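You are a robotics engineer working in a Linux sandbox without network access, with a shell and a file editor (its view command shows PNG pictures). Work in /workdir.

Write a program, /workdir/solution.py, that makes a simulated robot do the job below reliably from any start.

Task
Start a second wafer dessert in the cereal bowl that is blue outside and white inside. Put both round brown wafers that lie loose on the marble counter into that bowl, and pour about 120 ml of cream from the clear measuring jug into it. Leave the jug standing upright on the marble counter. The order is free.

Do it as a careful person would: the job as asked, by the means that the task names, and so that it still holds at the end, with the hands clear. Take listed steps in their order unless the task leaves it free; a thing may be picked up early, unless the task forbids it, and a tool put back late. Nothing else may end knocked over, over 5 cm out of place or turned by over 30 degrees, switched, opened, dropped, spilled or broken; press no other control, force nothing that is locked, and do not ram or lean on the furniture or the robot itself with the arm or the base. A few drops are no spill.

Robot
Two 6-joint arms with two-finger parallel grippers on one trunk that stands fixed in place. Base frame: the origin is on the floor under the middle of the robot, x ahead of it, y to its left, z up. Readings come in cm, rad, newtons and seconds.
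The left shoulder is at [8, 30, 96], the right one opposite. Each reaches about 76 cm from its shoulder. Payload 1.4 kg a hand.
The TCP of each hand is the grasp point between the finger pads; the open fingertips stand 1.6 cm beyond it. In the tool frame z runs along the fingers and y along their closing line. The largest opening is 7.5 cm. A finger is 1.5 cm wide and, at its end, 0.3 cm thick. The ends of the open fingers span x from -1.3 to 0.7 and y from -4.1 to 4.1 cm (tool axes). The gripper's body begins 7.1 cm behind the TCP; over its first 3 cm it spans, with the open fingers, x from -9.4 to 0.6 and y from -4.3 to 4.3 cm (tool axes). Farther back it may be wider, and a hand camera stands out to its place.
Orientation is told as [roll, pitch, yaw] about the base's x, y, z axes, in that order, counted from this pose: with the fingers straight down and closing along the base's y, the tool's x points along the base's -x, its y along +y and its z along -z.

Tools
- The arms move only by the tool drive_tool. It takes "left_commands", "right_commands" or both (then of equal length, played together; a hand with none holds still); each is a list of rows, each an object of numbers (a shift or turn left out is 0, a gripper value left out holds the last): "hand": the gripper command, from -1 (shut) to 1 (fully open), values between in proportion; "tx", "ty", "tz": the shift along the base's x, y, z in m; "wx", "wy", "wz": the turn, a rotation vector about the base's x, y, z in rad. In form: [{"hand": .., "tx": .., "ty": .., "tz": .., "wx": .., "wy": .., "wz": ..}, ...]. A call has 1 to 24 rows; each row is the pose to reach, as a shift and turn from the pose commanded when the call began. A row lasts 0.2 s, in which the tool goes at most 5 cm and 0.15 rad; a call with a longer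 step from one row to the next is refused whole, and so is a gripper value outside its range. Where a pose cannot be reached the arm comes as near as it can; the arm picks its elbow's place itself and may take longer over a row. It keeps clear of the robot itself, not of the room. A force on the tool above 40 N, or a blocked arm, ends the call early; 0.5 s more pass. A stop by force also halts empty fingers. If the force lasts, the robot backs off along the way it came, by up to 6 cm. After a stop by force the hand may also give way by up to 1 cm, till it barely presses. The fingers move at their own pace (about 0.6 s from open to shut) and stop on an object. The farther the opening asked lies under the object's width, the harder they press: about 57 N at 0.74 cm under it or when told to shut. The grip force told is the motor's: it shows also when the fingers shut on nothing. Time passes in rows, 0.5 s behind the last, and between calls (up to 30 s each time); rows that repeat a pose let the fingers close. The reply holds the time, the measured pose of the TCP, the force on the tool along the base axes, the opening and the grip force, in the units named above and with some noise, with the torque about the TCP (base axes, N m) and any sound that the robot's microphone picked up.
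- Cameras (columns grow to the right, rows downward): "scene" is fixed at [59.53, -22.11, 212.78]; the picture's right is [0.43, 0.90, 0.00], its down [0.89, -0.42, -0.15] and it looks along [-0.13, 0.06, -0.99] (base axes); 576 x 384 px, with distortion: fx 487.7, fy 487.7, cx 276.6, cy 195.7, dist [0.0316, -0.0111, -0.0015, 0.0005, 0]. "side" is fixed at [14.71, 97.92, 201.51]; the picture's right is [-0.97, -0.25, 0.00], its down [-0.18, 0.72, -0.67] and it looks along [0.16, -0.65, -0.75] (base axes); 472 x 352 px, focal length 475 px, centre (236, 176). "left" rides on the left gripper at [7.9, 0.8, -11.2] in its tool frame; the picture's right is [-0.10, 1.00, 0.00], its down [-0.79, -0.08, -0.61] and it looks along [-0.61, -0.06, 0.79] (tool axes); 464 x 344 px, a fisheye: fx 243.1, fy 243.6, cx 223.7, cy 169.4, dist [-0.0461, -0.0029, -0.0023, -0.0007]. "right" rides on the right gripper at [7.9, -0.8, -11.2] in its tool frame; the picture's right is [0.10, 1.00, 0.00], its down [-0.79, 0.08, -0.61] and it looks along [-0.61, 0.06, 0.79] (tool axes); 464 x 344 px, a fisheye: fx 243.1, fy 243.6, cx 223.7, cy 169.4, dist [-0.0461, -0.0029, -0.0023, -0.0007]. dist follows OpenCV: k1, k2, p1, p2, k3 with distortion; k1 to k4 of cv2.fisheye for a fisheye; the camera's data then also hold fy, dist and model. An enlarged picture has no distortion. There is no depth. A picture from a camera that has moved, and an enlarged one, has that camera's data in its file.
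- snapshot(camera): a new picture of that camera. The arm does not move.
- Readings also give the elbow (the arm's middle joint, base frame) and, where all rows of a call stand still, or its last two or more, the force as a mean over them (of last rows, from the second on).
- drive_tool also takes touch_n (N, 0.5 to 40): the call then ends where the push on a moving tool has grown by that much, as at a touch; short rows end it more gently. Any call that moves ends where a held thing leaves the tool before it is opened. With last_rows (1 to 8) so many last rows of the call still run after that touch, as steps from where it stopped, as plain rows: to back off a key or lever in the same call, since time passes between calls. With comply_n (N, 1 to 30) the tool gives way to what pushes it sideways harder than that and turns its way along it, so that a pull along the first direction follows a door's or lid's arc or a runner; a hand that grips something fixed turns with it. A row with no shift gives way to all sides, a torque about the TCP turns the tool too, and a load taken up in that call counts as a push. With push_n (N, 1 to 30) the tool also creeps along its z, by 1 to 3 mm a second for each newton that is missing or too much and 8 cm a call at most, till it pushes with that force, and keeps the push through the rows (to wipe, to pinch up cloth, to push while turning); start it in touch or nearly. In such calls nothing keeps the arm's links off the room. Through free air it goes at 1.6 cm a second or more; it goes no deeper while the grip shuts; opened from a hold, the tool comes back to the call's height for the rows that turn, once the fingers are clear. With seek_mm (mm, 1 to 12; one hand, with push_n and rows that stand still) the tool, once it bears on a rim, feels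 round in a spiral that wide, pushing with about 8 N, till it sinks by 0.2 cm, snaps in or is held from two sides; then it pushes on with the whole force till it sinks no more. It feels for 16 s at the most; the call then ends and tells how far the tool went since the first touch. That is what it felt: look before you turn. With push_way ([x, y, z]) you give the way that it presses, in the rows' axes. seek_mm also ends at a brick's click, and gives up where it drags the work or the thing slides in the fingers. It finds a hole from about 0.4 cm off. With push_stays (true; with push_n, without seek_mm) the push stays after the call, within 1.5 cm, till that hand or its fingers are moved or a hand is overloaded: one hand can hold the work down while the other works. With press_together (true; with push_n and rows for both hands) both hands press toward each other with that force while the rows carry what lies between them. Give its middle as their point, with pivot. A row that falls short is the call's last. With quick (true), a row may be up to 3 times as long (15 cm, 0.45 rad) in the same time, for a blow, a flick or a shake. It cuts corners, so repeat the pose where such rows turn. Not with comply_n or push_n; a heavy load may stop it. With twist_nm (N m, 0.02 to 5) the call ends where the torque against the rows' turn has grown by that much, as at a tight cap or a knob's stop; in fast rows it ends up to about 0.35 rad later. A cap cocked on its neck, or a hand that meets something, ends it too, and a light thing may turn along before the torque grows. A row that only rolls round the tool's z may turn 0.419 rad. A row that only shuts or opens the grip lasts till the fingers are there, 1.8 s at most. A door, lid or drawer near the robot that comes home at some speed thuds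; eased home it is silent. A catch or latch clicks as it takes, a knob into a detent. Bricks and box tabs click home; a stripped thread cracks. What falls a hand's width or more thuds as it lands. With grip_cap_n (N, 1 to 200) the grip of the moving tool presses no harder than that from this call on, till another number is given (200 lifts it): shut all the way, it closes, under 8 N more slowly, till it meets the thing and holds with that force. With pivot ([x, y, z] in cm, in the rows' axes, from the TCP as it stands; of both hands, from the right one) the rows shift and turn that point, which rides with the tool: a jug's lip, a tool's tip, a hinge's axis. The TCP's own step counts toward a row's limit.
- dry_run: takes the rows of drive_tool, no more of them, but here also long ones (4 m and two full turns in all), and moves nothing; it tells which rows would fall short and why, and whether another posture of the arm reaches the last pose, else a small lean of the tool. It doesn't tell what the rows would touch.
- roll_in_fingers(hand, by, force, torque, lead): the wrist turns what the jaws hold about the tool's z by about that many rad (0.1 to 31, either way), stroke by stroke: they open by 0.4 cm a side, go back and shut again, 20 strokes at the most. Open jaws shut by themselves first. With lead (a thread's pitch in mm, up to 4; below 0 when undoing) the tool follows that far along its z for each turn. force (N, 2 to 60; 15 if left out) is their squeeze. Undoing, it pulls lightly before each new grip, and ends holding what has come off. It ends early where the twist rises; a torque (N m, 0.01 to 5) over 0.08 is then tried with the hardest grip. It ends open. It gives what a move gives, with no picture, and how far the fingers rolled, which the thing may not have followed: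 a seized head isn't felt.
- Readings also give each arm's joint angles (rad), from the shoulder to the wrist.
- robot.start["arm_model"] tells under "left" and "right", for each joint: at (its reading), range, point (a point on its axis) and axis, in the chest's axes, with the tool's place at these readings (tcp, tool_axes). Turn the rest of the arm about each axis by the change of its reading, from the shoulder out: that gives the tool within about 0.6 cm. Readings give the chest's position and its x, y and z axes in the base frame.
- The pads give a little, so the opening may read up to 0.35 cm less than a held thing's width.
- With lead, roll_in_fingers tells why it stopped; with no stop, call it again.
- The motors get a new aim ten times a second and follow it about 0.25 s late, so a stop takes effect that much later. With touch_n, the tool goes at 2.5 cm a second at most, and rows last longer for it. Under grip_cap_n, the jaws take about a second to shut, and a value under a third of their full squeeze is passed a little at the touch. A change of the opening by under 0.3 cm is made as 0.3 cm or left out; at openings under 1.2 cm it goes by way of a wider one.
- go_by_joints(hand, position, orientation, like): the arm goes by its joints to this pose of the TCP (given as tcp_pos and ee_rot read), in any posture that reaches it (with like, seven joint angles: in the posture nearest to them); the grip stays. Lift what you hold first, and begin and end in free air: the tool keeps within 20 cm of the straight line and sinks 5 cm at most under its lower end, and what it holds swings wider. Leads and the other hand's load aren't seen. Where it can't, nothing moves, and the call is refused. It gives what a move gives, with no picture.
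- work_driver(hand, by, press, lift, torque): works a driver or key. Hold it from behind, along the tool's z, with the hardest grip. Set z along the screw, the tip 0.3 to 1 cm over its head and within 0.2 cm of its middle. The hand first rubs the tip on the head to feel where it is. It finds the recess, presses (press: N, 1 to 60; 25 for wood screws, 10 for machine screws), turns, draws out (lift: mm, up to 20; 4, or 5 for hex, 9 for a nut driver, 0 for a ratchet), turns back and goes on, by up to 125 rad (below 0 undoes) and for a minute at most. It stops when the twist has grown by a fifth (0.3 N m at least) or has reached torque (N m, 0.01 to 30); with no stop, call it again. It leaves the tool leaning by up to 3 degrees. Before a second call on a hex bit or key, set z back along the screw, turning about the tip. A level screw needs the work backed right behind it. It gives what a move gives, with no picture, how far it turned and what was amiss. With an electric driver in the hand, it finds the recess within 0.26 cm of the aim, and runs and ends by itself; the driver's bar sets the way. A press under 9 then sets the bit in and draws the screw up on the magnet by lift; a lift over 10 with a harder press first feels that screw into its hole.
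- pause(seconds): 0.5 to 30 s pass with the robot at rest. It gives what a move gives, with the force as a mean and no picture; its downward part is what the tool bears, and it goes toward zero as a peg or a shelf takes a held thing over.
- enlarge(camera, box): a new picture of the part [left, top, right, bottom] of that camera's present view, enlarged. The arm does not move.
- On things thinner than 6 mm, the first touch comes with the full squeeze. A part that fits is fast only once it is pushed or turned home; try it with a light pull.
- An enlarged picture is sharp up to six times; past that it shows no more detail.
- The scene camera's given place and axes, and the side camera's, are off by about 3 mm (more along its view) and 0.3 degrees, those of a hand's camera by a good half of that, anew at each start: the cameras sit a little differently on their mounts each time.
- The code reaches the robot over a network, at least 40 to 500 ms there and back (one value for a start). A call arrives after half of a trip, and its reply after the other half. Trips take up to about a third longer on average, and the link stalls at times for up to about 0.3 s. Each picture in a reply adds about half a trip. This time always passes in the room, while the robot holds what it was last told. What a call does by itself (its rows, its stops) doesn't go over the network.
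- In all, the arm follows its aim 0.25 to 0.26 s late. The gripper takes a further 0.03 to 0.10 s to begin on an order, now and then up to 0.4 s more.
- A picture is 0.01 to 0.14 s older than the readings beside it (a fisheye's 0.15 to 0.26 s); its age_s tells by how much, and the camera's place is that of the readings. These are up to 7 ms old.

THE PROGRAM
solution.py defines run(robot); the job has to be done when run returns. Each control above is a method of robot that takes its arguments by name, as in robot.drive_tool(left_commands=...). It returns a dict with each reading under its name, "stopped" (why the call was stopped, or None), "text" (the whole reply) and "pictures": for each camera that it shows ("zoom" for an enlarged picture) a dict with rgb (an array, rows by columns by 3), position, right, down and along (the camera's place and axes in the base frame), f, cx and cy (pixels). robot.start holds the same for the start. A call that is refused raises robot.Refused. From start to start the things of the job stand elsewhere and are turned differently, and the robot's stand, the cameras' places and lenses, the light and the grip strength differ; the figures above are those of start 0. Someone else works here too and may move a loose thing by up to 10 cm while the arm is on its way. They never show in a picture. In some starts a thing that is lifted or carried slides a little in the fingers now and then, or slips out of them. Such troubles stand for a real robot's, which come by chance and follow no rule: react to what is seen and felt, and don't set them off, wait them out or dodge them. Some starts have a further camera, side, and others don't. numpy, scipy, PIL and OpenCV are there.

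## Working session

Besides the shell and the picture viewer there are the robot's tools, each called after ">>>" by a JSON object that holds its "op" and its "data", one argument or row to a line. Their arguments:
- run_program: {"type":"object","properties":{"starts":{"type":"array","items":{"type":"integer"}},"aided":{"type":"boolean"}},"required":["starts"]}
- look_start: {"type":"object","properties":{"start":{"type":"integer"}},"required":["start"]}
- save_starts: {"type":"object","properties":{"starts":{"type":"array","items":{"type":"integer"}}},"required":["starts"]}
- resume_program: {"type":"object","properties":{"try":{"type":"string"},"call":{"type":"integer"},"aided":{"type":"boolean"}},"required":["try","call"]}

Start 0 reads:
clock: 0.0
left_tcp_pos: [30.77, 30.24, 88.42]
left_ee_rot: [0.005, -0.008, 0.0]
left_ft_force: [0.6, 0.4, -0.3]
left_ft_torque: [-0.01, -0.01, 0.03]
left_width: 7.5
left_finger_force: 0.0
left_joint angles: [-0.005, 0.138, 0.0, 2.065, 0.929, 1.576, -0.005]
left_elbow: [11.61, 30.0, 122.11]
right_tcp_pos: [29.32, -37.77, 88.41]
right_ee_rot: [-0.007, -0.004, 0.012]
right_ft_force: [0.0, -0.1, 0.1]
right_ft_torque: [-0.02, -0.01, 0.03]
right_width: 7.5
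right_finger_force: 0.2
right_joint angles: [-0.269, 0.127, 0.0, 2.079, 0.93, 1.578, -0.279]
right_elbow: [11.19, -31.41, 122.2]
chest position: [0.01, 0.01, 96.0]
chest axes: [[1.0, 0.0, 0.0], [0.0, 1.0, 0.0], [0.0, 0.0, 1.0]]
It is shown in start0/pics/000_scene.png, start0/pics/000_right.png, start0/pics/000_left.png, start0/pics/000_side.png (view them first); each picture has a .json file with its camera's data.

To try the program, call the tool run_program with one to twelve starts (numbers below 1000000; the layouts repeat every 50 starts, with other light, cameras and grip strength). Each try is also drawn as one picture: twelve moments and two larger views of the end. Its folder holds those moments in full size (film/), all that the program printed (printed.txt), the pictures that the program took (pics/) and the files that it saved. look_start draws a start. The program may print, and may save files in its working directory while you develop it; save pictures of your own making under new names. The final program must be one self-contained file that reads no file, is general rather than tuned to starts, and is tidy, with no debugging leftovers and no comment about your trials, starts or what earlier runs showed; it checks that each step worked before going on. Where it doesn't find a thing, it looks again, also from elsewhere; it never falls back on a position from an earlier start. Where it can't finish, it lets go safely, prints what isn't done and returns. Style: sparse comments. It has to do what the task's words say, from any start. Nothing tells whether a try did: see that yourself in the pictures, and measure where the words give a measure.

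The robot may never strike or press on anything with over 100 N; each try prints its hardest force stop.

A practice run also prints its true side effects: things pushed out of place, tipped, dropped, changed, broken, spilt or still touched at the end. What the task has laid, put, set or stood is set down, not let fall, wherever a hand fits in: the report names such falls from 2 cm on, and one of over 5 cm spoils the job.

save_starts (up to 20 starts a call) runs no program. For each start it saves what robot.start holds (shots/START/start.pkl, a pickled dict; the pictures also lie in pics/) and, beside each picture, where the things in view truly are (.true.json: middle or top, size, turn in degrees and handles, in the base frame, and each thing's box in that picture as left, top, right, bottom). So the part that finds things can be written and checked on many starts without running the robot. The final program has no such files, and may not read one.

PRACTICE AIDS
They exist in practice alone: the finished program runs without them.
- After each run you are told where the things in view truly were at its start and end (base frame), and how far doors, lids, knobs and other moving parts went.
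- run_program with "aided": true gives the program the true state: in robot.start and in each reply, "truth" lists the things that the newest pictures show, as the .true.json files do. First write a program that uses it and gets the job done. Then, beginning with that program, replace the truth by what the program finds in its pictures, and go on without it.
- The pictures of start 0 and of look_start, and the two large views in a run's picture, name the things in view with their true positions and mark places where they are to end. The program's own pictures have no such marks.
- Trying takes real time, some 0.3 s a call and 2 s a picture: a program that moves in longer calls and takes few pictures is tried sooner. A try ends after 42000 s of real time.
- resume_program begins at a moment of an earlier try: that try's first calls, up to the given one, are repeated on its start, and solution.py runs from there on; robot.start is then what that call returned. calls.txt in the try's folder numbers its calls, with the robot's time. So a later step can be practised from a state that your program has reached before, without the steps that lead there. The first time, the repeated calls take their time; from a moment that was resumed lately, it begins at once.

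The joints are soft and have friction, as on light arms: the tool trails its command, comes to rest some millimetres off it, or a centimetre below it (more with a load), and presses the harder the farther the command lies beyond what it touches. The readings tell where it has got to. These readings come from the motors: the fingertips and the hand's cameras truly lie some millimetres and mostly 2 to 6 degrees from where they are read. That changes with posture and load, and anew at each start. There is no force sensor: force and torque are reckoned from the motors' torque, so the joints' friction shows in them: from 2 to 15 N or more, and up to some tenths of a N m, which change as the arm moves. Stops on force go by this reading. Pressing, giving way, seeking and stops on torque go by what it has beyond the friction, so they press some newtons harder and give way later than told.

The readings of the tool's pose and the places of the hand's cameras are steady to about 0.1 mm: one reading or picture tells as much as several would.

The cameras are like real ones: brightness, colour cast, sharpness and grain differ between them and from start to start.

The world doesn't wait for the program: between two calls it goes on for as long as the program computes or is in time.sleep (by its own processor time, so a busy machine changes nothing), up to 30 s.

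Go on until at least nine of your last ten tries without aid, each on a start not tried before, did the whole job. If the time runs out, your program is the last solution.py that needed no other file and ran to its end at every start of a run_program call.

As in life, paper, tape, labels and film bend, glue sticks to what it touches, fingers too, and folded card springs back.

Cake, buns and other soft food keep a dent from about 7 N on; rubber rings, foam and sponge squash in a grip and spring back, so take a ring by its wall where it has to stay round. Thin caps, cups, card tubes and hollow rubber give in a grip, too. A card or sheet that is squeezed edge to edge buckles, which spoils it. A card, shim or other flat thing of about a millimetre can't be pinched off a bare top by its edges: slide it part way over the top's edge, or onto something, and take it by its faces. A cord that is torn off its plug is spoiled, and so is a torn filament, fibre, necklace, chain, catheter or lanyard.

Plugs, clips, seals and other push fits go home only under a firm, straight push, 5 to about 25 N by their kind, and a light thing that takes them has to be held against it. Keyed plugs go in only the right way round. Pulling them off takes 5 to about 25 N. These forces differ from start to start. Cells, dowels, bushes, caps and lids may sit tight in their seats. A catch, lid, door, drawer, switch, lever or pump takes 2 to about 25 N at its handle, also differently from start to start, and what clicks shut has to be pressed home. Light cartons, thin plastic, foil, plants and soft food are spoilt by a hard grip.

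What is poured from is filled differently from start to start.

```bash
cd /workdir; ls -laR . | head -50; cat start0/pics/*.json; nproc; free -g; python3 -c "import cv2, numpy, scipy; print(cv2.__version__, numpy.__version__, scipy.__version__)"; python3 --version
```

```text
.:
total 16
drwxr-xr-x  4 agent agent 4096 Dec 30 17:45 .
drwxr-xr-x 22 root  root  4096 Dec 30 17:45 ..
drwxr-xr-x  2 agent agent 4096 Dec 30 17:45 pics
drwxr-xr-x  3 agent agent 4096 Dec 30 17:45 start0

./pics:
total 8
drwxr-xr-x 2 agent agent 4096 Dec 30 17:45 .
drwxr-xr-x 4 agent agent 4096 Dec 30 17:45 ..

./start0:
total 12
drwxr-xr-x 3 agent agent 4096 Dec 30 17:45 .
drwxr-xr-x 4 agent agent 4096 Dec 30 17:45 ..
drwxr-xr-x 2 agent agent 4096 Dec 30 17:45 pics

./start0/pics:
total 1136
drwxr-xr-x 2 agent agent   4096 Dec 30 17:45 .
drwxr-xr-x 3 agent agent   4096 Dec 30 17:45 ..
-rw-r--r-- 1 agent agent    273 Jan  1  1970 000_left.json
-rw-r--r-- 1 agent agent 236899 Jan  1  1970 000_left.png
-rw-r--r-- 1 agent agent    276 Jan  1  1970 000_right.json
-rw-r--r-- 1 agent agent 238063 Jan  1  1970 000_right.png
-rw-r--r-- 1 agent agent    274 Jan  1  1970 000_scene.json
-rw-r--r-- 1 agent agent 345997 Jan  1  1970 000_scene.png
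-rw-r--r-- 1 agent agent    197 Jan  1  1970 000_side.json
-rw-r--r-- 1 agent agent 309869 Jan  1  1970 000_side.png
{"position": [22.79, 30.9, 99.52], "right": [0.0972, 0.9952, 0.0065], "down": [0.7813, -0.0803, 0.619], "along": [0.6166, -0.0552, -0.7853], "f": 243.1, "cx": 223.7, "cy": 169.4, "fy": 243.6, "dist": [-0.0461, -0.0029, -0.0023, -0.0007], "model": "fisheye", "age_s": 0.199}{"position": [21.44, -38.55, 99.58], "right": [-0.1096, 0.9939, -0.0065], "down": [0.7843, 0.0905, 0.6137], "along": [0.6107, 0.0622, -0.7895], "f": 243.1, "cx": 223.7, "cy": 169.4, "fy": 243.6, "dist": [-0.0461, -0.0029, -0.0023, -0.0007], "model": "fisheye", "age_s": 0.197}{"position": [59.53, -22.11, 212.78], "right": [0.4289, 0.9033, 0.0], "down": [0.8932, -0.4241, -0.1493], "along": [-0.1348, 0.064, -0.9888], "f": 487.7, "cx": 276.6, "cy": 195.7, "fy": 487.7, "dist": [0.0316, -0.0111, -0.0015, 0.0005, 0], "model": "radial", "age_s": 0.026}{"position": [14.71, 97.92, 201.51], "right": [-0.9694, -0.2455, 0.0], "down": [-0.1832, 0.7234, -0.6657], "along": [0.1635, -0.6453, -0.7462], "f": 474.9, "cx": 236.0, "cy": 176.0, "age_s": 0.041}2
               total        used        free      shared  buff/cache   available
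Mem:               3           0           3           0           0           3
Swap:              0           0           0
4.12.0 2.3.5 1.16.1
Python 3.13.15
```

View /workdir/start0/pics/000_scene.png

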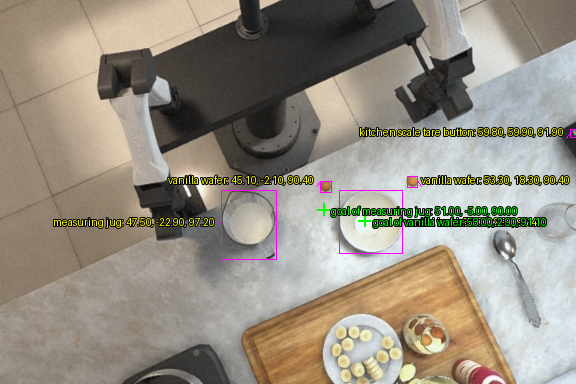

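View /workdir/start0/pics/000_right.png

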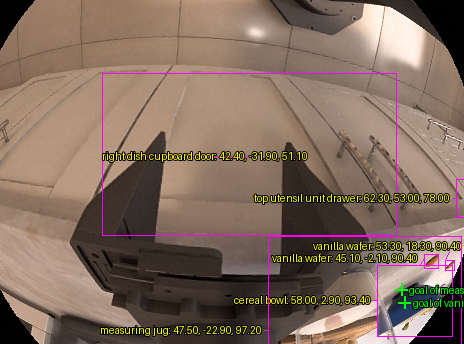

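View /workdir/start0/pics/000_left.png

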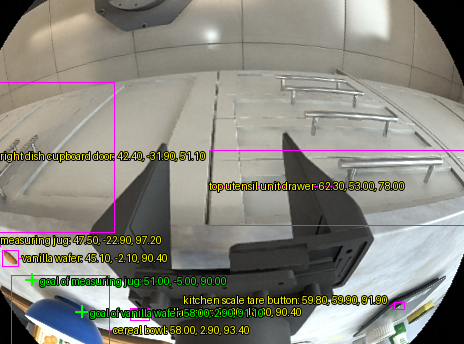

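View /workdir/start0/pics/000_side.png

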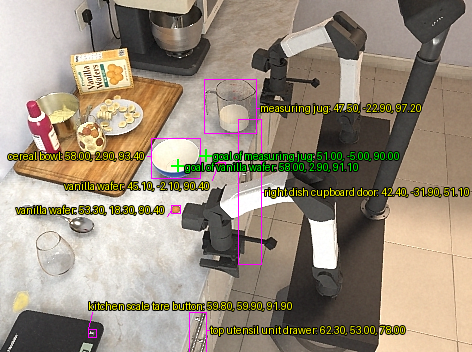

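>>> {"op": "save_starts", "data": {
  "starts": [0,1,2,3,4,5,6,7,8,9,10,11,12,13,14,15,16,17,18,19]
}}

```text
shots/0: start.pkl, pics/000_scene.true.json, pics/000_right.true.json, pics/000_left.true.json, pics/000_side.true.json
shots/1: start.pkl, pics/000_scene.true.json, pics/000_right.true.json, pics/000_left.true.json, pics/000_side.true.json
shots/2: start.pkl, pics/000_scene.true.json, pics/000_right.true.json, pics/000_left.true.json, pics/000_side.true.json
shots/3: start.pkl, pics/000_scene.true.json, pics/000_right.true.json, pics/000_left.true.json, pics/000_side.true.json
shots/4: start.pkl, pics/000_scene.true.json, pics/000_right.true.json, pics/000_left.true.json, pics/000_side.true.json
shots/5: start.pkl, pics/000_scene.true.json, pics/000_right.true.json, pics/000_left.true.json, pics/000_side.true.json
shots/6: start.pkl, pics/000_scene.true.json, pics/000_right.true.json, pics/000_left.true.json, pics/000_side.true.json
shots/7: start.pkl, pics/000_scene.true.json, pics/000_right.true.json, pics/000_left.true.json, pics/000_side.true.json
shots/8: start.pkl, pics/000_scene.true.json, pics/000_right.true.json, pics/000_left.true.json, pics/000_side.true.json
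shots/9: start.pkl, pics/000_scene.true.json, pics/000_right.true.json, pics/000_left.true.json, pics/000_side.true.json
shots/10: start.pkl, pics/000_scene.true.json, pics/000_right.true.json, pics/000_left.true.json, pics/000_side.true.json
shots/11: start.pkl, pics/000_scene.true.json, pics/000_right.true.json, pics/000_left.true.json, pics/000_side.true.json
shots/12: start.pkl, pics/000_scene.true.json, pics/000_right.true.json, pics/000_left.true.json, pics/000_side.true.json
shots/13: start.pkl, pics/000_scene.true.json, pics/000_right.true.json, pics/000_left.true.json, pics/000_side.true.json
shots/14: start.pkl, pics/000_scene.true.json, pics/000_right.true.json, pics/000_left.true.json, pics/000_side.true.json
shots/15: start.pkl, pics/000_scene.true.json, pics/000_right.true.json, pics/000_left.true.json, pics/000_side.true.json
shots/16: start.pkl, pics/000_scene.true.json, pics/000_right.true.json, pics/000_left.true.json, pics/000_side.true.json
shots/17: start.pkl, pics/000_scene.true.json, pics/000_right.true.json, pics/000_left.true.json, pics/000_side.true.json
shots/18: start.pkl, pics/000_scene.true.json, pics/000_right.true.json, pics/000_left.true.json, pics/000_side.true.json
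shots/19: start.pkl, pics/000_scene.true.json, pics/000_right.true.json, pics/000_left.true.json, pics/000_side.true.json
```

```bash
cd /workdir; ls -R shots/0; for c in scene right left side; do echo $c; cat shots/0/pics/000_$c.true.json; echo; done; python3 -c "
import pickle
d=pickle.load(open('shots/0/start.pkl','rb'))
for k,v in d.items():
    if k=='pictures':
        for c,p in v.items(): print(c,{a:(b if a!='rgb' else b.shape) for a,b in p.items()})
    else: print(k,repr(v))
"
```

```text
shots/0:
pics
start.pkl

shots/0/pics:
000_left.json
000_left.png
000_left.true.json
000_right.json
000_right.png
000_right.true.json
000_scene.json
000_scene.png
000_scene.true.json
000_side.json
000_side.png
000_side.true.json
scene
{"time_s": 0.0, "things": [{"name": "vanilla wafer", "centre": [53.3, 18.3, 90.4], "size": [2.8, 2.9, 0.8], "yaw": 111.0, "tilt": 0, "foot_top_z": [90.0, 90.8], "box": [407, 176, 417, 187]}, {"name": "cereal bowl", "centre": [58.0, 2.9, 93.4], "size": [15.0, 14.8, 6.8], "yaw": 103.0, "tilt": 0, "foot_top_z": [90.0, 96.8], "box": [339, 190, 402, 253]}, {"name": "vanilla wafer", "centre": [45.1, -2.1, 90.4], "size": [2.9, 2.8, 0.8], "yaw": -155.0, "tilt": 0, "foot_top_z": [90.0, 90.8], "box": [320, 181, 331, 192]}, {"name": "measuring jug", "centre": [47.5, -22.9, 97.2], "size": [17.3, 12.0, 14.5], "yaw": 6.0, "tilt": 0, "foot_top_z": [90.0, 104.5], "handles": [[55.4, -22.1, 98.0]], "box": [221, 190, 276, 259]}, {"name": "counter front", "top": [51.0, -5.0, 90.0], "size": [110.0, 23.0], "yaw": -90.0}, {"name": "right dish cupboard door", "centre": [42.4, -31.9, 51.1], "handles": [[37.7, -15.6, 74.7]], "moves": "turns", "axis": [0.0, 0.0, 1.0], "pivot": [41.5, -51.8, 50.9], "now": 0.0, "shut_open": [0.0, 108.0]}, {"name": "top utensil unit drawer",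 "centre": [62.3, 53.0, 78.0], "handles": [[37.7, 53.0, 79.7]], "moves": "slides", "axis": [-1.0, 0.0, 0.0], "now": 0.0, "shut_open": [0.0, 47.5]}, {"name": "kitchen scale tare button", "centre": [59.8, 59.9, 91.9], "handles": [[59.8, 59.9, 92.1]], "moves": "slides", "axis": [0.0, 0.0, -1.0], "now": -0.0, "shut_open": [0.0, 0.2], "box": [570, 129, 577, 137]}]}
right
{"time_s": 0.0, "things": [{"name": "vanilla wafer", "centre": [53.3, 18.3, 90.4], "size": [2.8, 2.9, 0.8], "yaw": 111.0, "tilt": 0, "foot_top_z": [90.0, 90.8], "box": [445, 260, 454, 270]}, {"name": "cereal bowl", "centre": [58.0, 2.9, 93.4], "size": [15.0, 14.8, 6.8], "yaw": 103.0, "tilt": 0, "foot_top_z": [90.0, 96.8], "box": [377, 265, 452, 336]}, {"name": "vanilla wafer", "centre": [45.1, -2.1, 90.4], "size": [2.9, 2.8, 0.8], "yaw": -155.0, "tilt": 0, "foot_top_z": [90.0, 90.8], "box": [424, 254, 438, 268]}, {"name": "measuring jug", "centre": [47.5, -22.9, 97.2], "size": [17.3, 12.0, 14.5], "yaw": 6.0, "tilt": 0, "foot_top_z": [90.0, 104.5], "handles": [[55.4, -22.1, 98.0]], "box": [268, 236, 461, 423]}, {"name": "counter front", "top": [51.0, -5.0, 90.0], "size": [110.0, 23.0], "yaw": -90.0}, {"name": "right dish cupboard door", "centre": [42.4, -31.9, 51.1], "handles": [[37.7, -15.6, 74.7]], "moves": "turns", "axis": [0.0, 0.0, 1.0], "pivot": [41.5, -51.8, 50.9], "now": 0.0, "shut_open": [0.0, 108.0], "box": [102, 73, 396, 235]}, {"name": "top utensil unit drawer", "centre": [62.3, 53.0, 78.0], "handles": [[37.7, 53.0, 79.7]], "moves": "slides", "axis": [-1.0, 0.0, 0.0], "now": 0.0, "shut_open": [0.0, 47.5], "box": [456, 179, 480, 217]}, {"name": "kitchen scale tare button", "centre": [59.8, 59.9, 91.9], "handles": [[59.8, 59.9, 92.1]], "moves": "slides", "axis": [0.0, 0.0, -1.0], "now": -0.0, "shut_open":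 [0.0, 0.2]}]}
left
{"time_s": 0.0, "things": [{"name": "vanilla wafer", "centre": [53.3, 18.3, 90.4], "size": [2.8, 2.9, 0.8], "yaw": 111.0, "tilt": 0, "foot_top_z": [90.0, 90.8], "box": [130, 308, 149, 320]}, {"name": "cereal bowl", "centre": [58.0, 2.9, 93.4], "size": [15.0, 14.8, 6.8], "yaw": 103.0, "tilt": 0, "foot_top_z": [90.0, 96.8], "box": [11, 275, 109, 357]}, {"name": "vanilla wafer", "centre": [45.1, -2.1, 90.4], "size": [2.9, 2.8, 0.8], "yaw": -155.0, "tilt": 0, "foot_top_z": [90.0, 90.8], "box": [2, 250, 18, 266]}, {"name": "measuring jug", "centre": [47.5, -22.9, 97.2], "size": [17.3, 12.0, 14.5], "yaw": 6.0, "tilt": 0, "foot_top_z": [90.0, 104.5], "handles": [[55.4, -22.1, 98.0]], "box": [-25, 240, -2, 296]}, {"name": "counter front", "top": [51.0, -5.0, 90.0], "size": [110.0, 23.0], "yaw": -90.0}, {"name": "right dish cupboard door", "centre": [42.4, -31.9, 51.1], "handles": [[37.7, -15.6, 74.7]], "moves": "turns", "axis": [0.0, 0.0, 1.0], "pivot": [41.5, -51.8, 50.9], "now": 0.0, "shut_open": [0.0, 108.0], "box": [-31, 82, 114, 232]}, {"name": "top utensil unit drawer", "centre": [62.3, 53.0, 78.0], "handles": [[37.7, 53.0, 79.7]], "moves": "slides", "axis": [-1.0, 0.0, 0.0], "now": 0.0, "shut_open": [0.0, 47.5], "box": [209, 150, 478, 225]}, {"name": "kitchen scale tare button", "centre": [59.8, 59.9, 91.9], "handles": [[59.8, 59.9, 92.1]], "moves": "slides", "axis": [0.0, 0.0, -1.0], "now": -0.0, "shut_open": [0.0, 0.2], "box": [394, 302, 404, 309]}]}
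side
{"time_s": 0.0, "things": [{"name": "vanilla wafer", "centre": [53.3, 18.3, 90.4], "size": [2.8, 2.9, 0.8], "yaw": 111.0, "tilt": 0, "foot_top_z": [90.0, 90.8], "box": [171, 205, 180, 213]}, {"name": "cereal bowl", "centre": [58.0, 2.9, 93.4], "size": [15.0, 14.8, 6.8], "yaw": 103.0, "tilt": 0, "foot_top_z": [90.0, 96.8], "box": [151, 138, 200, 178]}, {"name": "vanilla wafer", "centre": [45.1, -2.1, 90.4], "size": [2.9, 2.8, 0.8], "yaw": -155.0, "tilt": 0, "foot_top_z": [90.0, 90.8], "box": [216, 162, 225, 169]}, {"name": "measuring jug", "centre": [47.5, -22.9, 97.2], "size": [17.3, 12.0, 14.5], "yaw": 6.0, "tilt": 0, "foot_top_z": [90.0, 104.5], "handles": [[55.4, -22.1, 98.0]], "box": [204, 79, 256, 133]}, {"name": "counter front", "top": [51.0, -5.0, 90.0], "size": [110.0, 23.0], "yaw": -90.0}, {"name": "right dish cupboard door", "centre": [42.4, -31.9, 51.1], "handles": [[37.7, -15.6, 74.7]], "moves": "turns", "axis": [0.0, 0.0, 1.0], "pivot": [41.5, -51.8, 50.9], "now": 0.0, "shut_open": [0.0, 108.0], "box": [238, 119, 261, 264]}, {"name": "top utensil unit drawer", "centre": [62.3, 53.0, 78.0], "handles": [[37.7, 53.0, 79.7]], "moves": "slides", "axis": [-1.0, 0.0, 0.0], "now": 0.0, "shut_open": [0.0, 47.5], "box": [189, 312, 206, 352]}, {"name": "kitchen scale tare button", "centre": [59.8, 59.9, 91.9], "handles": [[59.8, 59.9, 92.1]], "moves": "slides", "axis": [0.0, 0.0, -1.0], "now": -0.0, "shut_open": [0.0, 0.2], "box": [88, 329, 96, 337]}]}
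stopped None
text 'clock: 0.0\nleft_tcp_pos: [30.77, 30.24, 88.42]\nleft_ee_rot: [0.005, -0.008, 0.0]\nleft_ft_force: [0.6, 0.4, -0.3]\nleft_ft_torque: [-0.01, -0.01, 0.03]\nleft_width: 7.5\nleft_finger_force: 0.0\nleft_joint angles: [-0.005, 0.138, 0.0, 2.065, 0.929, 1.576, -0.005]\nleft_elbow: [11.61, 30.0, 122.11]\nright_tcp_pos: [29.32, -37.77, 88.41]\nright_ee_rot: [-0.007, -0.004, 0.012]\nright_ft_force: [0.0, -0.1, 0.1]\nright_ft_torque: [-0.02, -0.01, 0.03]\nright_width: 7.5\nright_finger_force: 0.2\nright_joint angles: [-0.269, 0.127, 0.0, 2.079, 0.93, 1.578, -0.279]\nright_elbow: [11.19, -31.41, 122.2]\nchest position: [0.01, 0.01, 96.0]\nchest axes: [[1.0, 0.0, 0.0], [0.0, 1.0, 0.0], [0.0, 0.0, 1.0]]'
clock 0.0
left_tcp_pos [30.77, 30.24, 88.42]
left_ee_rot [0.005, -0.008, 0.0]
left_ft_force [0.6, 0.4, -0.3]
left_ft_torque [-0.01, -0.01, 0.03]
left_width 7.5
left_finger_force 0.0
left_joint angles [-0.005, 0.138, 0.0, 2.065, 0.929, 1.576, -0.005]
left_elbow [11.61, 30.0, 122.11]
right_tcp_pos [29.32, -37.77, 88.41]
right_ee_rot [-0.007, -0.004, 0.012]
right_ft_force [0.0, -0.1, 0.1]
right_ft_torque [-0.02, -0.01, 0.03]
right_width 7.5
right_finger_force 0.2
right_joint angles [-0.269, 0.127, 0.0, 2.079, 0.93, 1.578, -0.279]
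right_elbow [11.19, -31.41, 122.2]
chest position [0.01, 0.01, 96.0]
chest axes [[1.0, 0.0, 0.0], [0.0, 1.0, 0.0], [0.0, 0.0, 1.0]]
scene {'position': array([ 59.53, -22.11, 212.78]), 'right': array([0.4289, 0.9033, 0.    ]), 'down': array([ 0.8932, -0.4241, -0.1493]), 'along': array([-0.1348,  0.064 , -0.9888]), 'f': 487.7, 'cx': 276.6, 'cy': 195.7, 'fy': 487.7, 'dist': array([ 0.0316, -0.0111, -0.0015,  0.0005,  0.    ]), 'model': 'radial', 'age_s': 0.026, 'rgb': (384, 576, 3)}
right {'position': array([ 21.44, -38.55,  99.58]), 'right': array([-0.1096,  0.9939, -0.0065]), 'down': array([0.7843, 0.0905, 0.6137]), 'along': array([ 0.6107,  0.0622, -0.7895]), 'f': 243.1, 'cx': 223.7, 'cy': 169.4, 'fy': 243.6, 'dist': array([-0.0461, -0.0029, -0.0023, -0.0007]), 'model': 'fisheye', 'age_s': 0.197, 'rgb': (344, 464, 3)}
left {'position': array([22.79, 30.9 , 99.52]), 'right': array([0.0972, 0.9952, 0.0065]), 'down': array([ 0.7813, -0.0803,  0.619 ]), 'along': array([ 0.6166, -0.0552, -0.7853]), 'f': 243.1, 'cx': 223.7, 'cy': 169.4, 'fy': 243.6, 'dist': array([-0.0461, -0.0029, -0.0023, -0.0007]), 'model': 'fisheye', 'age_s': 0.199, 'rgb': (344, 464, 3)}
side {'position': array([ 14.71,  97.92, 201.51]), 'right': array([-0.9694, -0.2455,  0.    ]), 'down': array([-0.1832,  0.7234, -0.6657]), 'along': array([ 0.1635, -0.6453, -0.7462]), 'f': 474.9, 'cx': 236.0, 'cy': 176.0, 'age_s': 0.041, 'rgb': (352, 472, 3)}
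arm_model {'left': {'at': [-0.00489, 0.13875, 0.0, 2.0649, 0.92834, 1.57551, -0.00506], 'range': [[-2.58309, 3.01942], [-1.53589, 2.05949], [0.0, 0.0], [0.03491, 3.05433], [-1.53589, 1.53589], [0.03491, 3.10669], [-2.05949, 2.05949]], 'point': [[6.0, 30.0, -4.09], [8.0, 30.01, 0.0], [8.0, 30.01, 0.0], [11.65, 30.03, 26.15], [34.95, 30.14, 16.49], [38.97, 30.16, 9.13], [35.06, 30.16, 5.56]], 'axis': [[0.0, 0.0, -1.0], [-0.0049, 1.0, 0.0], [0.0, 0.0, 0.0], [-0.0049, 1.0, 0.0], [-0.0049, 1.0, 0.0], [0.9999, 0.0049, 0.0095], [-0.0095, -0.0048, 0.9999]], 'slides': [False, False, False, False, False, False, False], 'tcp': [30.78, 30.22, -7.58], 'tool_axes': [[-1.0, 0.0001, -0.0095], [0.0001, 1.0, 0.0048], [0.0095, 0.0048, -0.9999]]}, 'right': {'at': [-0.26861, 0.12793, 0.0, 2.07851, 0.93026, 1.5769, -0.28013], 'range': [[-2.58309, 3.01942], [-1.53589, 2.05949], [0.0, 0.0], [0.03491, 3.05433], [-1.53589, 1.53589], [0.03491, 3.10669], [-2.05949, 2.05949]], 'point': [[6.0, -30.0, -4.09], [7.93, -30.53, 0.0], [7.93, -30.53, 0.0], [11.18, -31.42, 26.18], [33.62, -37.6, 16.46], [37.46, -38.66, 9.08], [33.66, -37.64, 5.53]], 'axis': [[0.0, 0.0, 1.0], [0.2653, 0.9642, 0.0], [0.0, 0.0, 0.0], [0.2653, 0.9642, 0.0], [0.2653, 0.9642, 0.0], [-0.9641, 0.2653, -0.0048], [0.003, -0.0072, -1.0]], 'slides': [False, False, False, False, False, False, False], 'tcp': [29.3, -37.78, -7.58], 'tool_axes': [[-0.9999, -0.0115, -0.0029], [-0.0115, 0.9999, -0.0073], [0.003, -0.0072, -1.0]]}}
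```

>>> {"op": "save_starts", "data": {
  "starts": [20,21,22,23,24,25,26,27,28,29,30,31,32,33,34,35,36,37,38,39]
}}

```text
shots/20: start.pkl, pics/000_scene.true.json, pics/000_right.true.json, pics/000_left.true.json, pics/000_side.true.json
shots/21: start.pkl, pics/000_scene.true.json, pics/000_right.true.json, pics/000_left.true.json, pics/000_side.true.json
shots/22: start.pkl, pics/000_scene.true.json, pics/000_right.true.json, pics/000_left.true.json, pics/000_side.true.json
shots/23: start.pkl, pics/000_scene.true.json, pics/000_right.true.json, pics/000_left.true.json, pics/000_side.true.json
shots/24: start.pkl, pics/000_scene.true.json, pics/000_right.true.json, pics/000_left.true.json, pics/000_side.true.json
shots/25: start.pkl, pics/000_scene.true.json, pics/000_right.true.json, pics/000_left.true.json, pics/000_side.true.json
shots/26: start.pkl, pics/000_scene.true.json, pics/000_right.true.json, pics/000_left.true.json, pics/000_side.true.json
shots/27: start.pkl, pics/000_scene.true.json, pics/000_right.true.json, pics/000_left.true.json, pics/000_side.true.json
shots/28: start.pkl, pics/000_scene.true.json, pics/000_right.true.json, pics/000_left.true.json, pics/000_side.true.json
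shots/29: start.pkl, pics/000_scene.true.json, pics/000_right.true.json, pics/000_left.true.json, pics/000_side.true.json
shots/30: start.pkl, pics/000_scene.true.json, pics/000_right.true.json, pics/000_left.true.json, pics/000_side.true.json
shots/31: start.pkl, pics/000_scene.true.json, pics/000_right.true.json, pics/000_left.true.json, pics/000_side.true.json
shots/32: start.pkl, pics/000_scene.true.json, pics/000_right.true.json, pics/000_left.true.json, pics/000_side.true.json
shots/33: start.pkl, pics/000_scene.true.json, pics/000_right.true.json, pics/000_left.true.json, pics/000_side.true.json
shots/34: start.pkl, pics/000_scene.true.json, pics/000_right.true.json, pics/000_left.true.json, pics/000_side.true.json
shots/35: start.pkl, pics/000_scene.true.json, pics/000_right.true.json, pics/000_left.true.json, pics/000_side.true.json
shots/36: start.pkl, pics/000_scene.true.json, pics/000_right.true.json, pics/000_left.true.json, pics/000_side.true.json
shots/37: start.pkl, pics/000_scene.true.json, pics/000_right.true.json, pics/000_left.true.json, pics/000_side.true.json
shots/38: start.pkl, pics/000_scene.true.json, pics/000_right.true.json, pics/000_left.true.json, pics/000_side.true.json
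shots/39: start.pkl, pics/000_scene.true.json, pics/000_right.true.json, pics/000_left.true.json, pics/000_side.true.json
```

```bash
cd /workdir; mkdir -p dev; cat > dev/summ.py <<'E'
import pickle, json, glob, numpy as np, cv2, os, sys
ims=[]
for s in sorted(int(os.path.basename(p)) for p in glob.glob('shots/*')):
    d=pickle.load(open(f'shots/{s}/start.pkl','rb'))
    t=json.load(open(f'shots/{s}/pics/000_scene.true.json'))['things']
    o=[]
    for x in t:
        if x['name'] in('vanilla wafer','cereal bowl','measuring jug'):
            o.append((x['name'].split()[1],x['centre'],x['yaw'] if 'jug' in x['name'] else '', x['size'] ))
        elif x['name']=='counter front': o.append(('C',x['top'],x['yaw']))
    p=d['pictures']
    print(s,list(p), np.round(p['scene']['position']),p['scene']['f'],p['scene']['rgb'].shape, d['left_tcp_pos'],d['right_tcp_pos'],d['chest position'])
    for x in sorted(o,key=lambda a:a[0]): print('    ',*x)
    print('    others:',[x['name'] for x in t if x['name'] not in('vanilla wafer','cereal bowl','measuring jug','counter front')])
E
python3 dev/summ.py | head -150
```

```text
0 ['scene', 'right', 'left', 'side'] [ 60. -22. 213.] 487.7 (384, 576, 3) [30.77, 30.24, 88.42] [29.32, -37.77, 88.41] [0.01, 0.01, 96.0]
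     C [51.0, -5.0, 90.0] -90.0
     bowl [58.0, 2.9, 93.4]  [15.0, 14.8, 6.8]
     jug [47.5, -22.9, 97.2] 6.0 [17.3, 12.0, 14.5]
     wafer [53.3, 18.3, 90.4]  [2.8, 2.9, 0.8]
     wafer [45.1, -2.1, 90.4]  [2.9, 2.8, 0.8]
    others: ['right dish cupboard door', 'top utensil unit drawer', 'kitchen scale tare button']
1 ['scene', 'right', 'left', 'side'] [ 22.  15. 210.] 477.2 (384, 576, 3) [30.82, 29.79, 88.48] [29.31, -37.71, 88.46] [-0.0, -0.02, 96.03]
     C [51.0, -10.0, 90.0] -90.0
     bowl [58.5, -6.4, 93.4]  [15.0, 14.8, 6.8]
     jug [47.2, -23.2, 97.2] -8.0 [17.3, 12.0, 14.5]
     wafer [49.2, 8.6, 90.4]  [2.8, 2.9, 0.8]
     wafer [46.8, -11.4, 90.4]  [2.9, 2.8, 0.8]
    others: ['top utensil unit drawer', 'kitchen scale tare button', 'right dish cupboard door', 'second utensil unit drawer']
2 ['scene', 'right', 'left', 'side'] [ 27. -28. 215.] 501.3 (384, 576, 3) [30.61, 29.89, 103.31] [23.64, -46.24, 103.42] [-0.0, -0.01, 95.99]
     C [46.0, -5.0, 90.0] -90.0
     bowl [49.1, 1.6, 93.4]  [15.0, 14.8, 6.8]
     jug [47.9, -22.5, 97.2] -95.0 [17.3, 12.0, 14.5]
     wafer [42.3, 25.7, 90.4]  [2.8, 2.9, 0.8]
     wafer [37.6, -6.0, 90.4]  [2.9, 2.8, 0.8]
    others: ['kitchen scale tare button', 'top utensil unit drawer', 'stemless glass']
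3 ['scene', 'right', 'left', 'side'] [ 17.  10. 214.] 480.0 (384, 576, 3) [30.59, 30.01, 103.29] [23.77, -46.12, 103.4] [0.0, 0.01, 95.99]
     C [46.0, -5.0, 90.0] -90.0
     bowl [52.7, 1.4, 93.4]  [15.0, 14.8, 6.8]
     jug [41.8, -23.4, 97.2] 134.0 [17.3, 12.0, 14.5]
     wafer [53.3, 23.2, 90.4]  [2.8, 2.9, 0.8]
     wafer [39.6, -3.1, 90.4]  [2.9, 2.8, 0.8]
    others: ['kitchen scale tare button', 'top utensil unit drawer', 'stemless glass']
4 ['scene', 'right', 'left', 'side'] [ 16.  -2. 209.] 519.7 (384, 576, 3) [39.7, 29.98, 88.85] [39.63, -30.28, 88.67] [0.02, -0.02, 96.0]
     C [61.0, 5.0, 90.0] -90.0
     bowl [66.7, 10.6, 93.4]  [15.0, 14.8, 6.8]
     jug [56.4, -17.6, 97.2] 159.0 [17.3, 12.0, 14.5]
     wafer [57.2, 23.7, 90.4]  [2.8, 2.9, 0.8]
     wafer [54.4, 3.5, 90.4]  [2.9, 2.8, 0.8]
    others: ['right dish cupboard door', 'left dish cupboard door']
5 ['scene', 'right', 'left', 'side'] [ 46.   3. 216.] 393.0 (384, 576, 3) [30.38, 30.24, 103.26] [23.57, -46.15, 103.4] [-0.0, 0.01, 96.0]
     C [46.0, -10.0, 90.0] -90.0
     bowl [44.5, -1.2, 93.4]  [15.0, 14.8, 6.8]
     jug [50.7, -35.2, 97.2] 158.0 [17.3, 12.0, 14.5]
     wafer [49.1, 21.1, 90.4]  [2.8, 2.9, 0.8]
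     wafer [38.5, -16.3, 90.4]  [2.9, 2.8, 0.8]
    others: ['kitchen scale tare button', 'top utensil unit drawer', 'stemless glass']
6 ['scene', 'right', 'left', 'side'] [ 67. -10. 214.] 330.0 (384, 576, 3) [39.7, 29.95, 88.52] [39.9, -30.34, 88.42] [0.01, -0.01, 96.02]
     C [61.0, 5.0, 90.0] -90.0
     bowl [69.3, 9.8, 93.4]  [15.0, 14.8, 6.8]
     jug [59.6, -9.8, 97.2] 77.0 [17.3, 12.0, 14.5]
     wafer [55.4, 25.6, 90.4]  [2.8, 2.9, 0.8]
     wafer [50.7, 4.8, 90.4]  [2.9, 2.8, 0.8]
    others: ['right dish cupboard door', 'left dish cupboard door']
7 ['scene', 'right', 'left', 'side'] [ 25.  11. 213.] 523.4 (384, 576, 3) [39.9, 29.64, 88.53] [39.39, -30.07, 88.45] [0.0, -0.02, 96.0]
     C [61.0, 5.0, 90.0] -90.0
     bowl [66.4, 9.4, 93.4]  [15.0, 14.8, 6.8]
     jug [62.2, -18.9, 97.2] 28.0 [17.3, 12.0, 14.5]
     wafer [54.5, 23.3, 90.4]  [2.8, 2.9, 0.8]
     wafer [50.7, 6.5, 90.4]  [2.9, 2.8, 0.8]
    others: ['right dish cupboard door', 'left dish cupboard door']
8 ['scene', 'right', 'left', 'side'] [  7.  -8. 210.] 520.0 (384, 576, 3) [30.67, 30.03, 88.53] [30.67, -30.21, 88.47] [0.01, 0.01, 96.02]
     C [51.0, 0.0, 90.0] -90.0
     bowl [56.9, 6.3, 93.4]  [15.0, 14.8, 6.8]
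     jug [56.1, -27.3, 97.2] -22.0 [17.3, 12.0, 14.5]
     wafer [57.5, 22.6, 90.4]  [2.8, 2.9, 0.8]
     wafer [42.7, 3.2, 90.4]  [2.9, 2.8, 0.8]
    others: ['right dish cupboard door', 'left dish cupboard door', 'top utensil unit drawer']
9 ['scene', 'right', 'left', 'side'] [ 20.  -6. 214.] 520.4 (384, 576, 3) [30.63, 29.77, 88.54] [29.32, -37.91, 88.44] [0.0, 0.0, 96.02]
     C [51.0, 0.0, 90.0] -90.0
     bowl [45.9, 6.4, 93.4]  [15.0, 14.8, 6.8]
     jug [51.8, -23.9, 97.2] 35.0 [17.3, 12.0, 14.5]
     wafer [60.3, 28.6, 90.4]  [2.8, 2.9, 0.8]
     wafer [44.1, -5.3, 90.4]  [2.9, 2.8, 0.8]
    others: ['right dish cupboard door', 'left dish cupboard door', 'top utensil unit drawer']
10 ['scene', 'right', 'left', 'side'] [ 14.  11. 211.] 523.4 (384, 576, 3) [30.46, 30.18, 88.52] [30.66, -29.93, 88.44] [-0.0, 0.0, 96.0]
     C [51.0, 5.0, 90.0] -90.0
     bowl [58.1, 8.9, 93.4]  [15.0, 14.8, 6.8]
     jug [48.4, -9.7, 97.2] 17.0 [17.3, 12.0, 14.5]
     wafer [57.8, 27.9, 90.4]  [2.8, 2.9, 0.8]
     wafer [45.0, 7.5, 90.4]  [2.9, 2.8, 0.8]
    others: ['right dish cupboard door', 'left dish cupboard door']
11 ['scene', 'right', 'left', 'side'] [ 37.  21. 212.] 344.8 (384, 576, 3) [30.55, 29.77, 88.52] [30.77, -30.03, 88.48] [-0.01, -0.01, 96.0]
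     C [51.0, -5.0, 90.0] -90.0
     bowl [58.0, 0.5, 93.4]  [15.0, 14.8, 6.8]
     jug [53.0, -27.7, 97.2] 148.0 [17.3, 12.0, 14.5]
     wafer [52.6, 14.7, 90.4]  [2.8, 2.9, 0.8]
     wafer [46.6, -1.6, 90.4]  [2.9, 2.8, 0.8]
    others: ['right dish cupboard door', 'top utensil unit drawer', 'kitchen scale tare button']
12 ['scene', 'right', 'left', 'side'] [ 35.   5. 215.] 436.0 (384, 576, 3) [30.76, 30.06, 88.5] [30.5, -30.03, 88.42] [-0.0, 0.01, 95.98]
     C [51.0, -5.0, 90.0] -90.0
     bowl [57.9, 2.0, 93.4]  [15.0, 14.8, 6.8]
     jug [58.6, -30.2, 97.2] 89.0 [17.3, 12.0, 14.5]
     wafer [46.3, 22.0, 90.4]  [2.8, 2.9, 0.8]
     wafer [44.3, -3.8, 90.4]  [2.9, 2.8, 0.8]
    others: ['right dish cupboard door', 'top utensil unit drawer', 'kitchen scale tare button']
13 ['scene', 'right', 'left', 'side'] [ 13. -10. 213.] 523.4 (384, 576, 3) [30.53, 29.99, 88.47] [29.34, -37.82, 88.47] [-0.01, -0.0, 96.01]
     C [51.0, -10.0, 90.0] -90.0
     bowl [50.4, -0.3, 93.4]  [15.0, 14.8, 6.8]
     jug [49.0, -25.9, 97.2] -104.0 [17.3, 12.0, 14.5]
     wafer [49.9, 16.7, 90.4]  [2.8, 2.9, 0.8]
     wafer [44.6, -13.3, 90.4]  [2.9, 2.8, 0.8]
    others: ['top utensil unit drawer', 'kitchen scale tare button', 'right dish cupboard door', 'second utensil unit drawer']
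14 ['scene', 'right', 'left', 'side'] [ 40.  18. 213.] 391.6 (384, 576, 3) [39.81, 30.04, 88.6] [39.8, -29.98, 88.49] [-0.02, 0.01, 96.0]
     C [61.0, -5.0, 90.0] -90.0
     bowl [66.3, 4.3, 93.4]  [15.0, 14.8, 6.8]
     jug [58.9, -22.9, 97.2] -176.0 [17.3, 12.0, 14.5]
     wafer [72.8, 21.6, 90.4]  [2.8, 2.9, 0.8]
     wafer [52.8, -1.3, 90.4]  [2.9, 2.8, 0.8]
    others: ['right dish cupboard door', 'top utensil unit drawer', 'kitchen scale tare button']
15 ['scene', 'right', 'left', 'side'] [ 47. -31. 213.] 331.6 (384, 576, 3) [30.93, 30.04, 88.56] [29.73, -24.61, 88.45] [-0.0, -0.01, 95.99]
     C [51.0, -10.0, 90.0] -90.0
     bowl [58.2, -3.6, 93.4]  [15.0, 14.8, 6.8]
     jug [48.9, -29.1, 97.2] -179.0 [17.3, 12.0, 14.5]
     wafer [47.2, 11.6, 90.4]  [2.8, 2.9, 0.8]
     wafer [44.3, -10.2, 90.4]  [2.9, 2.8, 0.8]
    others: ['top utensil unit drawer', 'kitchen scale tare button', 'right dish cupboard door', 'second utensil unit drawer']
16 ['scene', 'right', 'left', 'side'] [ 49.  20. 213.] 348.0 (384, 576, 3) [39.64, 30.01, 88.66] [30.55, -30.0, 88.42] [0.0, -0.01, 96.01]
     C [61.0, -5.0, 90.0] -90.0
     bowl [68.1, -0.3, 93.4]  [15.0, 14.8, 6.8]
     jug [58.7, -26.8, 97.2] 47.0 [17.3, 12.0, 14.5]
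     wafer [63.1, 21.9, 90.4]  [2.8, 2.9, 0.8]
     wafer [52.1, -6.5, 90.4]  [2.9, 2.8, 0.8]
    others: ['top utensil unit drawer', 'kitchen scale tare button', 'right dish cupboard door']
17 ['scene', 'right', 'left', 'side'] [  9.   3. 210.] 523.4 (384, 576, 3) [30.65, 30.03, 88.55] [30.58, -30.03, 88.44] [-0.01, -0.0, 96.0]
     C [51.0, -5.0, 90.0] -90.0
     bowl [55.3, 0.7, 93.4]  [15.0, 14.8, 6.8]
     jug [55.4, -21.2, 97.2] 146.0 [17.3, 12.0, 14.5]
     wafer [54.6, 17.2, 90.4]  [2.8, 2.9, 0.8]
     wafer [44.4, -7.9, 90.4]  [2.9, 2.8, 0.8]
    others: ['right dish cupboard door', 'top utensil unit drawer', 'kitchen scale tare button']
18 ['scene', 'right', 'left', 'side'] [ 28.  26. 211.] 523.4 (384, 576, 3) [39.73, 29.98, 88.52] [39.78, -30.15, 88.42] [-0.01, 0.0, 96.01]
     C [61.0, 5.0, 90.0] -90.0
     bowl [66.0, 12.0, 93.4]  [15.0, 14.8, 6.8]
     jug [64.0, -13.2, 97.2] -55.0 [17.3, 12.0, 14.5]
     wafer [57.6, 23.0, 90.4]  [2.8, 2.9, 0.8]
     wafer [55.0, 6.9, 90.4]  [2.9, 2.8, 0.8]
    others: ['right dish cupboard door', 'left dish cupboard door']
19 ['scene', 'right', 'left', 'side'] [ 63. -29. 211.] 379.8 (384, 576, 3) [30.56, 29.75, 88.48] [29.35, -37.81, 88.46] [0.0, -0.0, 96.0]
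     C [51.0, -5.0, 90.0] -90.0
     bowl [56.9, 0.7, 93.4]  [15.0, 14.8, 6.8]
     jug [45.2, -23.3, 97.2] -174.0 [17.3, 12.0, 14.5]
     wafer [50.2, 21.0, 90.4]  [2.8, 2.9, 0.8]
     wafer [43.4, -6.1, 90.4]  [2.9, 2.8, 0.8]
    others: ['right dish cupboard door', 'top utensil unit drawer', 'kitchen scale tare button', 'left dish cupboard door']
20 ['scene', 'right', 'left', 'side'] [ 31.  -2. 216.] 523.4 (384, 576, 3) [30.25, 30.02, 89.02] [30.73, -29.72, 88.42] [0.01, -0.01, 96.01]
     C [51.0, -5.0, 90.0] -90.0
     bowl [56.0, 2.0, 93.4]  [15.0, 14.8, 6.8]
     jug [51.5, -16.3, 97.2] -81.0 [17.3, 12.0, 14.5]
     wafer [52.3, 24.9, 90.4]  [2.8, 2.9, 0.8]
     wafer [42.0, -1.6, 90.4]  [2.9, 2.8, 0.8]
    others: ['right dish cupboard door', 'top utensil unit drawer', 'kitchen scale tare button']
21 ['scene', 'right', 'left', 'side'] [ 39. -39. 209.] 361.3 (384, 576, 3) [30.5, 30.05, 88.47] [29.93, -24.41, 88.42] [0.01, 0.01, 96.0]
     C [51.0, 0.0, 90.0] -90.0
     bowl [54.7, 7.3, 93.4]  [15.0, 14.8, 6.8]Exception ignored on flushing sys.stdout:
BrokenPipeError: [Errno 32] Broken pipe
```

```bash
cd /workdir; cat > dev/mont.py <<'E'
import pickle, sys, numpy as np, cv2
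cam=sys.argv[1]; ss=[int(a) for a in sys.argv[3:]]
ims=[]
for s in ss:
    d=pickle.load(open(f'shots/{s}/start.pkl','rb'))
    im=d['pictures'][cam]['rgb'][:,:,::-1].copy()
    cv2.putText(im,str(s),(5,25),0,0.8,(0,0,255),2); ims.append(im)
while len(ims)%3: ims.append(ims[0]*0)
cv2.imwrite(sys.argv[2],np.vstack([np.hstack(ims[i:i+3]) for i in range(0,len(ims),3)]))
E
python3 dev/mont.py scene dev/m1.png 0 1 2 3 4 5 6 7 8; python3 dev/summ.py | grep -c side; python3 dev/summ.py | grep -E "jug|  C|bowl|wafer" | paste - - - - - | awk '{$1=$1};1' | sed 's/\[15.0, 14.8, 6.8\]//; s/\[17.3, 12.0, 14.5\]//; s/\[2.8, 2.9, 0.8\]//; s/\[2.9, 2.8, 0.8\]//' | tail -19
```

```text
40
C [51.0, 0.0, 90.0] -90.0 bowl [54.7, 7.3, 93.4]  jug [51.5, -28.0, 97.2] -143.0  wafer [53.1, 23.0, 90.4]  wafer [42.8, 3.7, 90.4] 
C [46.0, -10.0, 90.0] -90.0 bowl [50.6, -10.8, 93.4]  jug [49.8, -31.8, 97.2] -124.0  wafer [51.5, 10.6, 90.4]  wafer [37.4, -18.0, 90.4] 
C [51.0, -5.0, 90.0] -90.0 bowl [54.6, 2.0, 93.4]  jug [51.1, -23.0, 97.2] 134.0  wafer [55.3, 25.6, 90.4]  wafer [43.0, -4.7, 90.4] 
C [51.0, -5.0, 90.0] -90.0 bowl [57.0, 0.6, 93.4]  jug [46.2, -23.3, 97.2] -9.0  wafer [45.5, 13.8, 90.4]  wafer [43.8, -6.8, 90.4] 
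C [46.0, -10.0, 90.0] -90.0 bowl [51.9, -3.7, 93.4]  jug [49.0, -30.6, 97.2] 39.0  wafer [49.7, 14.2, 90.4]  wafer [39.8, -13.9, 90.4] 
C [46.0, -10.0, 90.0] -90.0 bowl [53.5, -3.1, 93.4]  jug [41.8, -33.6, 97.2] -102.0  wafer [54.5, 17.5, 90.4]  wafer [41.1, -8.6, 90.4] 
C [51.0, -10.0, 90.0] -90.0 bowl [56.9, 0.6, 93.4]  jug [55.1, -28.3, 97.2] 101.0  wafer [56.0, 18.4, 90.4]  wafer [44.0, -6.7, 90.4] 
C [51.0, -5.0, 90.0] -90.0 bowl [47.1, 7.9, 93.4]  jug [52.7, -15.8, 97.2] 169.0  wafer [63.4, 17.0, 90.4]  wafer [45.0, -3.8, 90.4] 
C [61.0, -5.0, 90.0] -90.0 bowl [66.8, 2.4, 93.4]  jug [60.3, -23.0, 97.2] 173.0  wafer [69.3, 21.0, 90.4]  wafer [51.6, -1.3, 90.4] 
C [51.0, -5.0, 90.0] -90.0 bowl [56.8, -1.2, 93.4]  jug [55.2, -29.4, 97.2] -71.0  wafer [52.4, 22.1, 90.4]  wafer [44.0, -13.9, 90.4] 
C [51.0, -5.0, 90.0] -90.0 bowl [56.0, 2.0, 93.4]  jug [53.7, -23.7, 97.2] -113.0  wafer [60.7, 21.0, 90.4]  wafer [46.3, -8.4, 90.4] 
C [51.0, 0.0, 90.0] -90.0 bowl [55.9, 12.5, 93.4]  jug [50.5, -23.0, 97.2] 170.0  wafer [46.2, 29.8, 90.4]  wafer [42.9, 1.2, 90.4] 
C [51.0, -5.0, 90.0] -90.0 bowl [48.4, 6.3, 93.4]  jug [56.8, -18.8, 97.2] 82.0  wafer [61.5, 19.3, 90.4]  wafer [44.4, -7.5, 90.4] 
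C [51.0, -10.0, 90.0] -90.0 bowl [49.7, -0.8, 93.4]  jug [47.2, -33.7, 97.2] 138.0  wafer [56.4, 16.9, 90.4]  wafer [45.3, -15.5, 90.4] 
C [46.0, -5.0, 90.0] -90.0 bowl [51.9, -1.1, 93.4]  jug [42.9, -22.5, 97.2] -118.0  wafer [54.5, 22.0, 90.4]  wafer [38.9, -3.8, 90.4] 
C [51.0, -10.0, 90.0] -90.0 bowl [48.0, 1.2, 93.4]  jug [54.7, -31.7, 97.2] 179.0  wafer [52.5, 19.3, 90.4]  wafer [43.5, -11.7, 90.4] 
C [51.0, -10.0, 90.0] -90.0 bowl [56.0, -3.0, 93.4]  jug [54.3, -30.6, 97.2] -23.0  wafer [49.6, 18.7, 90.4]  wafer [44.4, -10.6, 90.4] 
C [51.0, -5.0, 90.0] -90.0 bowl [55.5, 2.9, 93.4]  jug [51.2, -22.4, 97.2] 82.0  wafer [56.6, 24.9, 90.4]  wafer [43.0, -3.0, 90.4] 
C [61.0, -5.0, 90.0] -90.0 bowl [64.6, 0.2, 93.4]  jug [62.6, -22.2, 97.2] -25.0  wafer [56.8, 24.9, 90.4]  wafer [49.7, -7.9, 90.4] 
```

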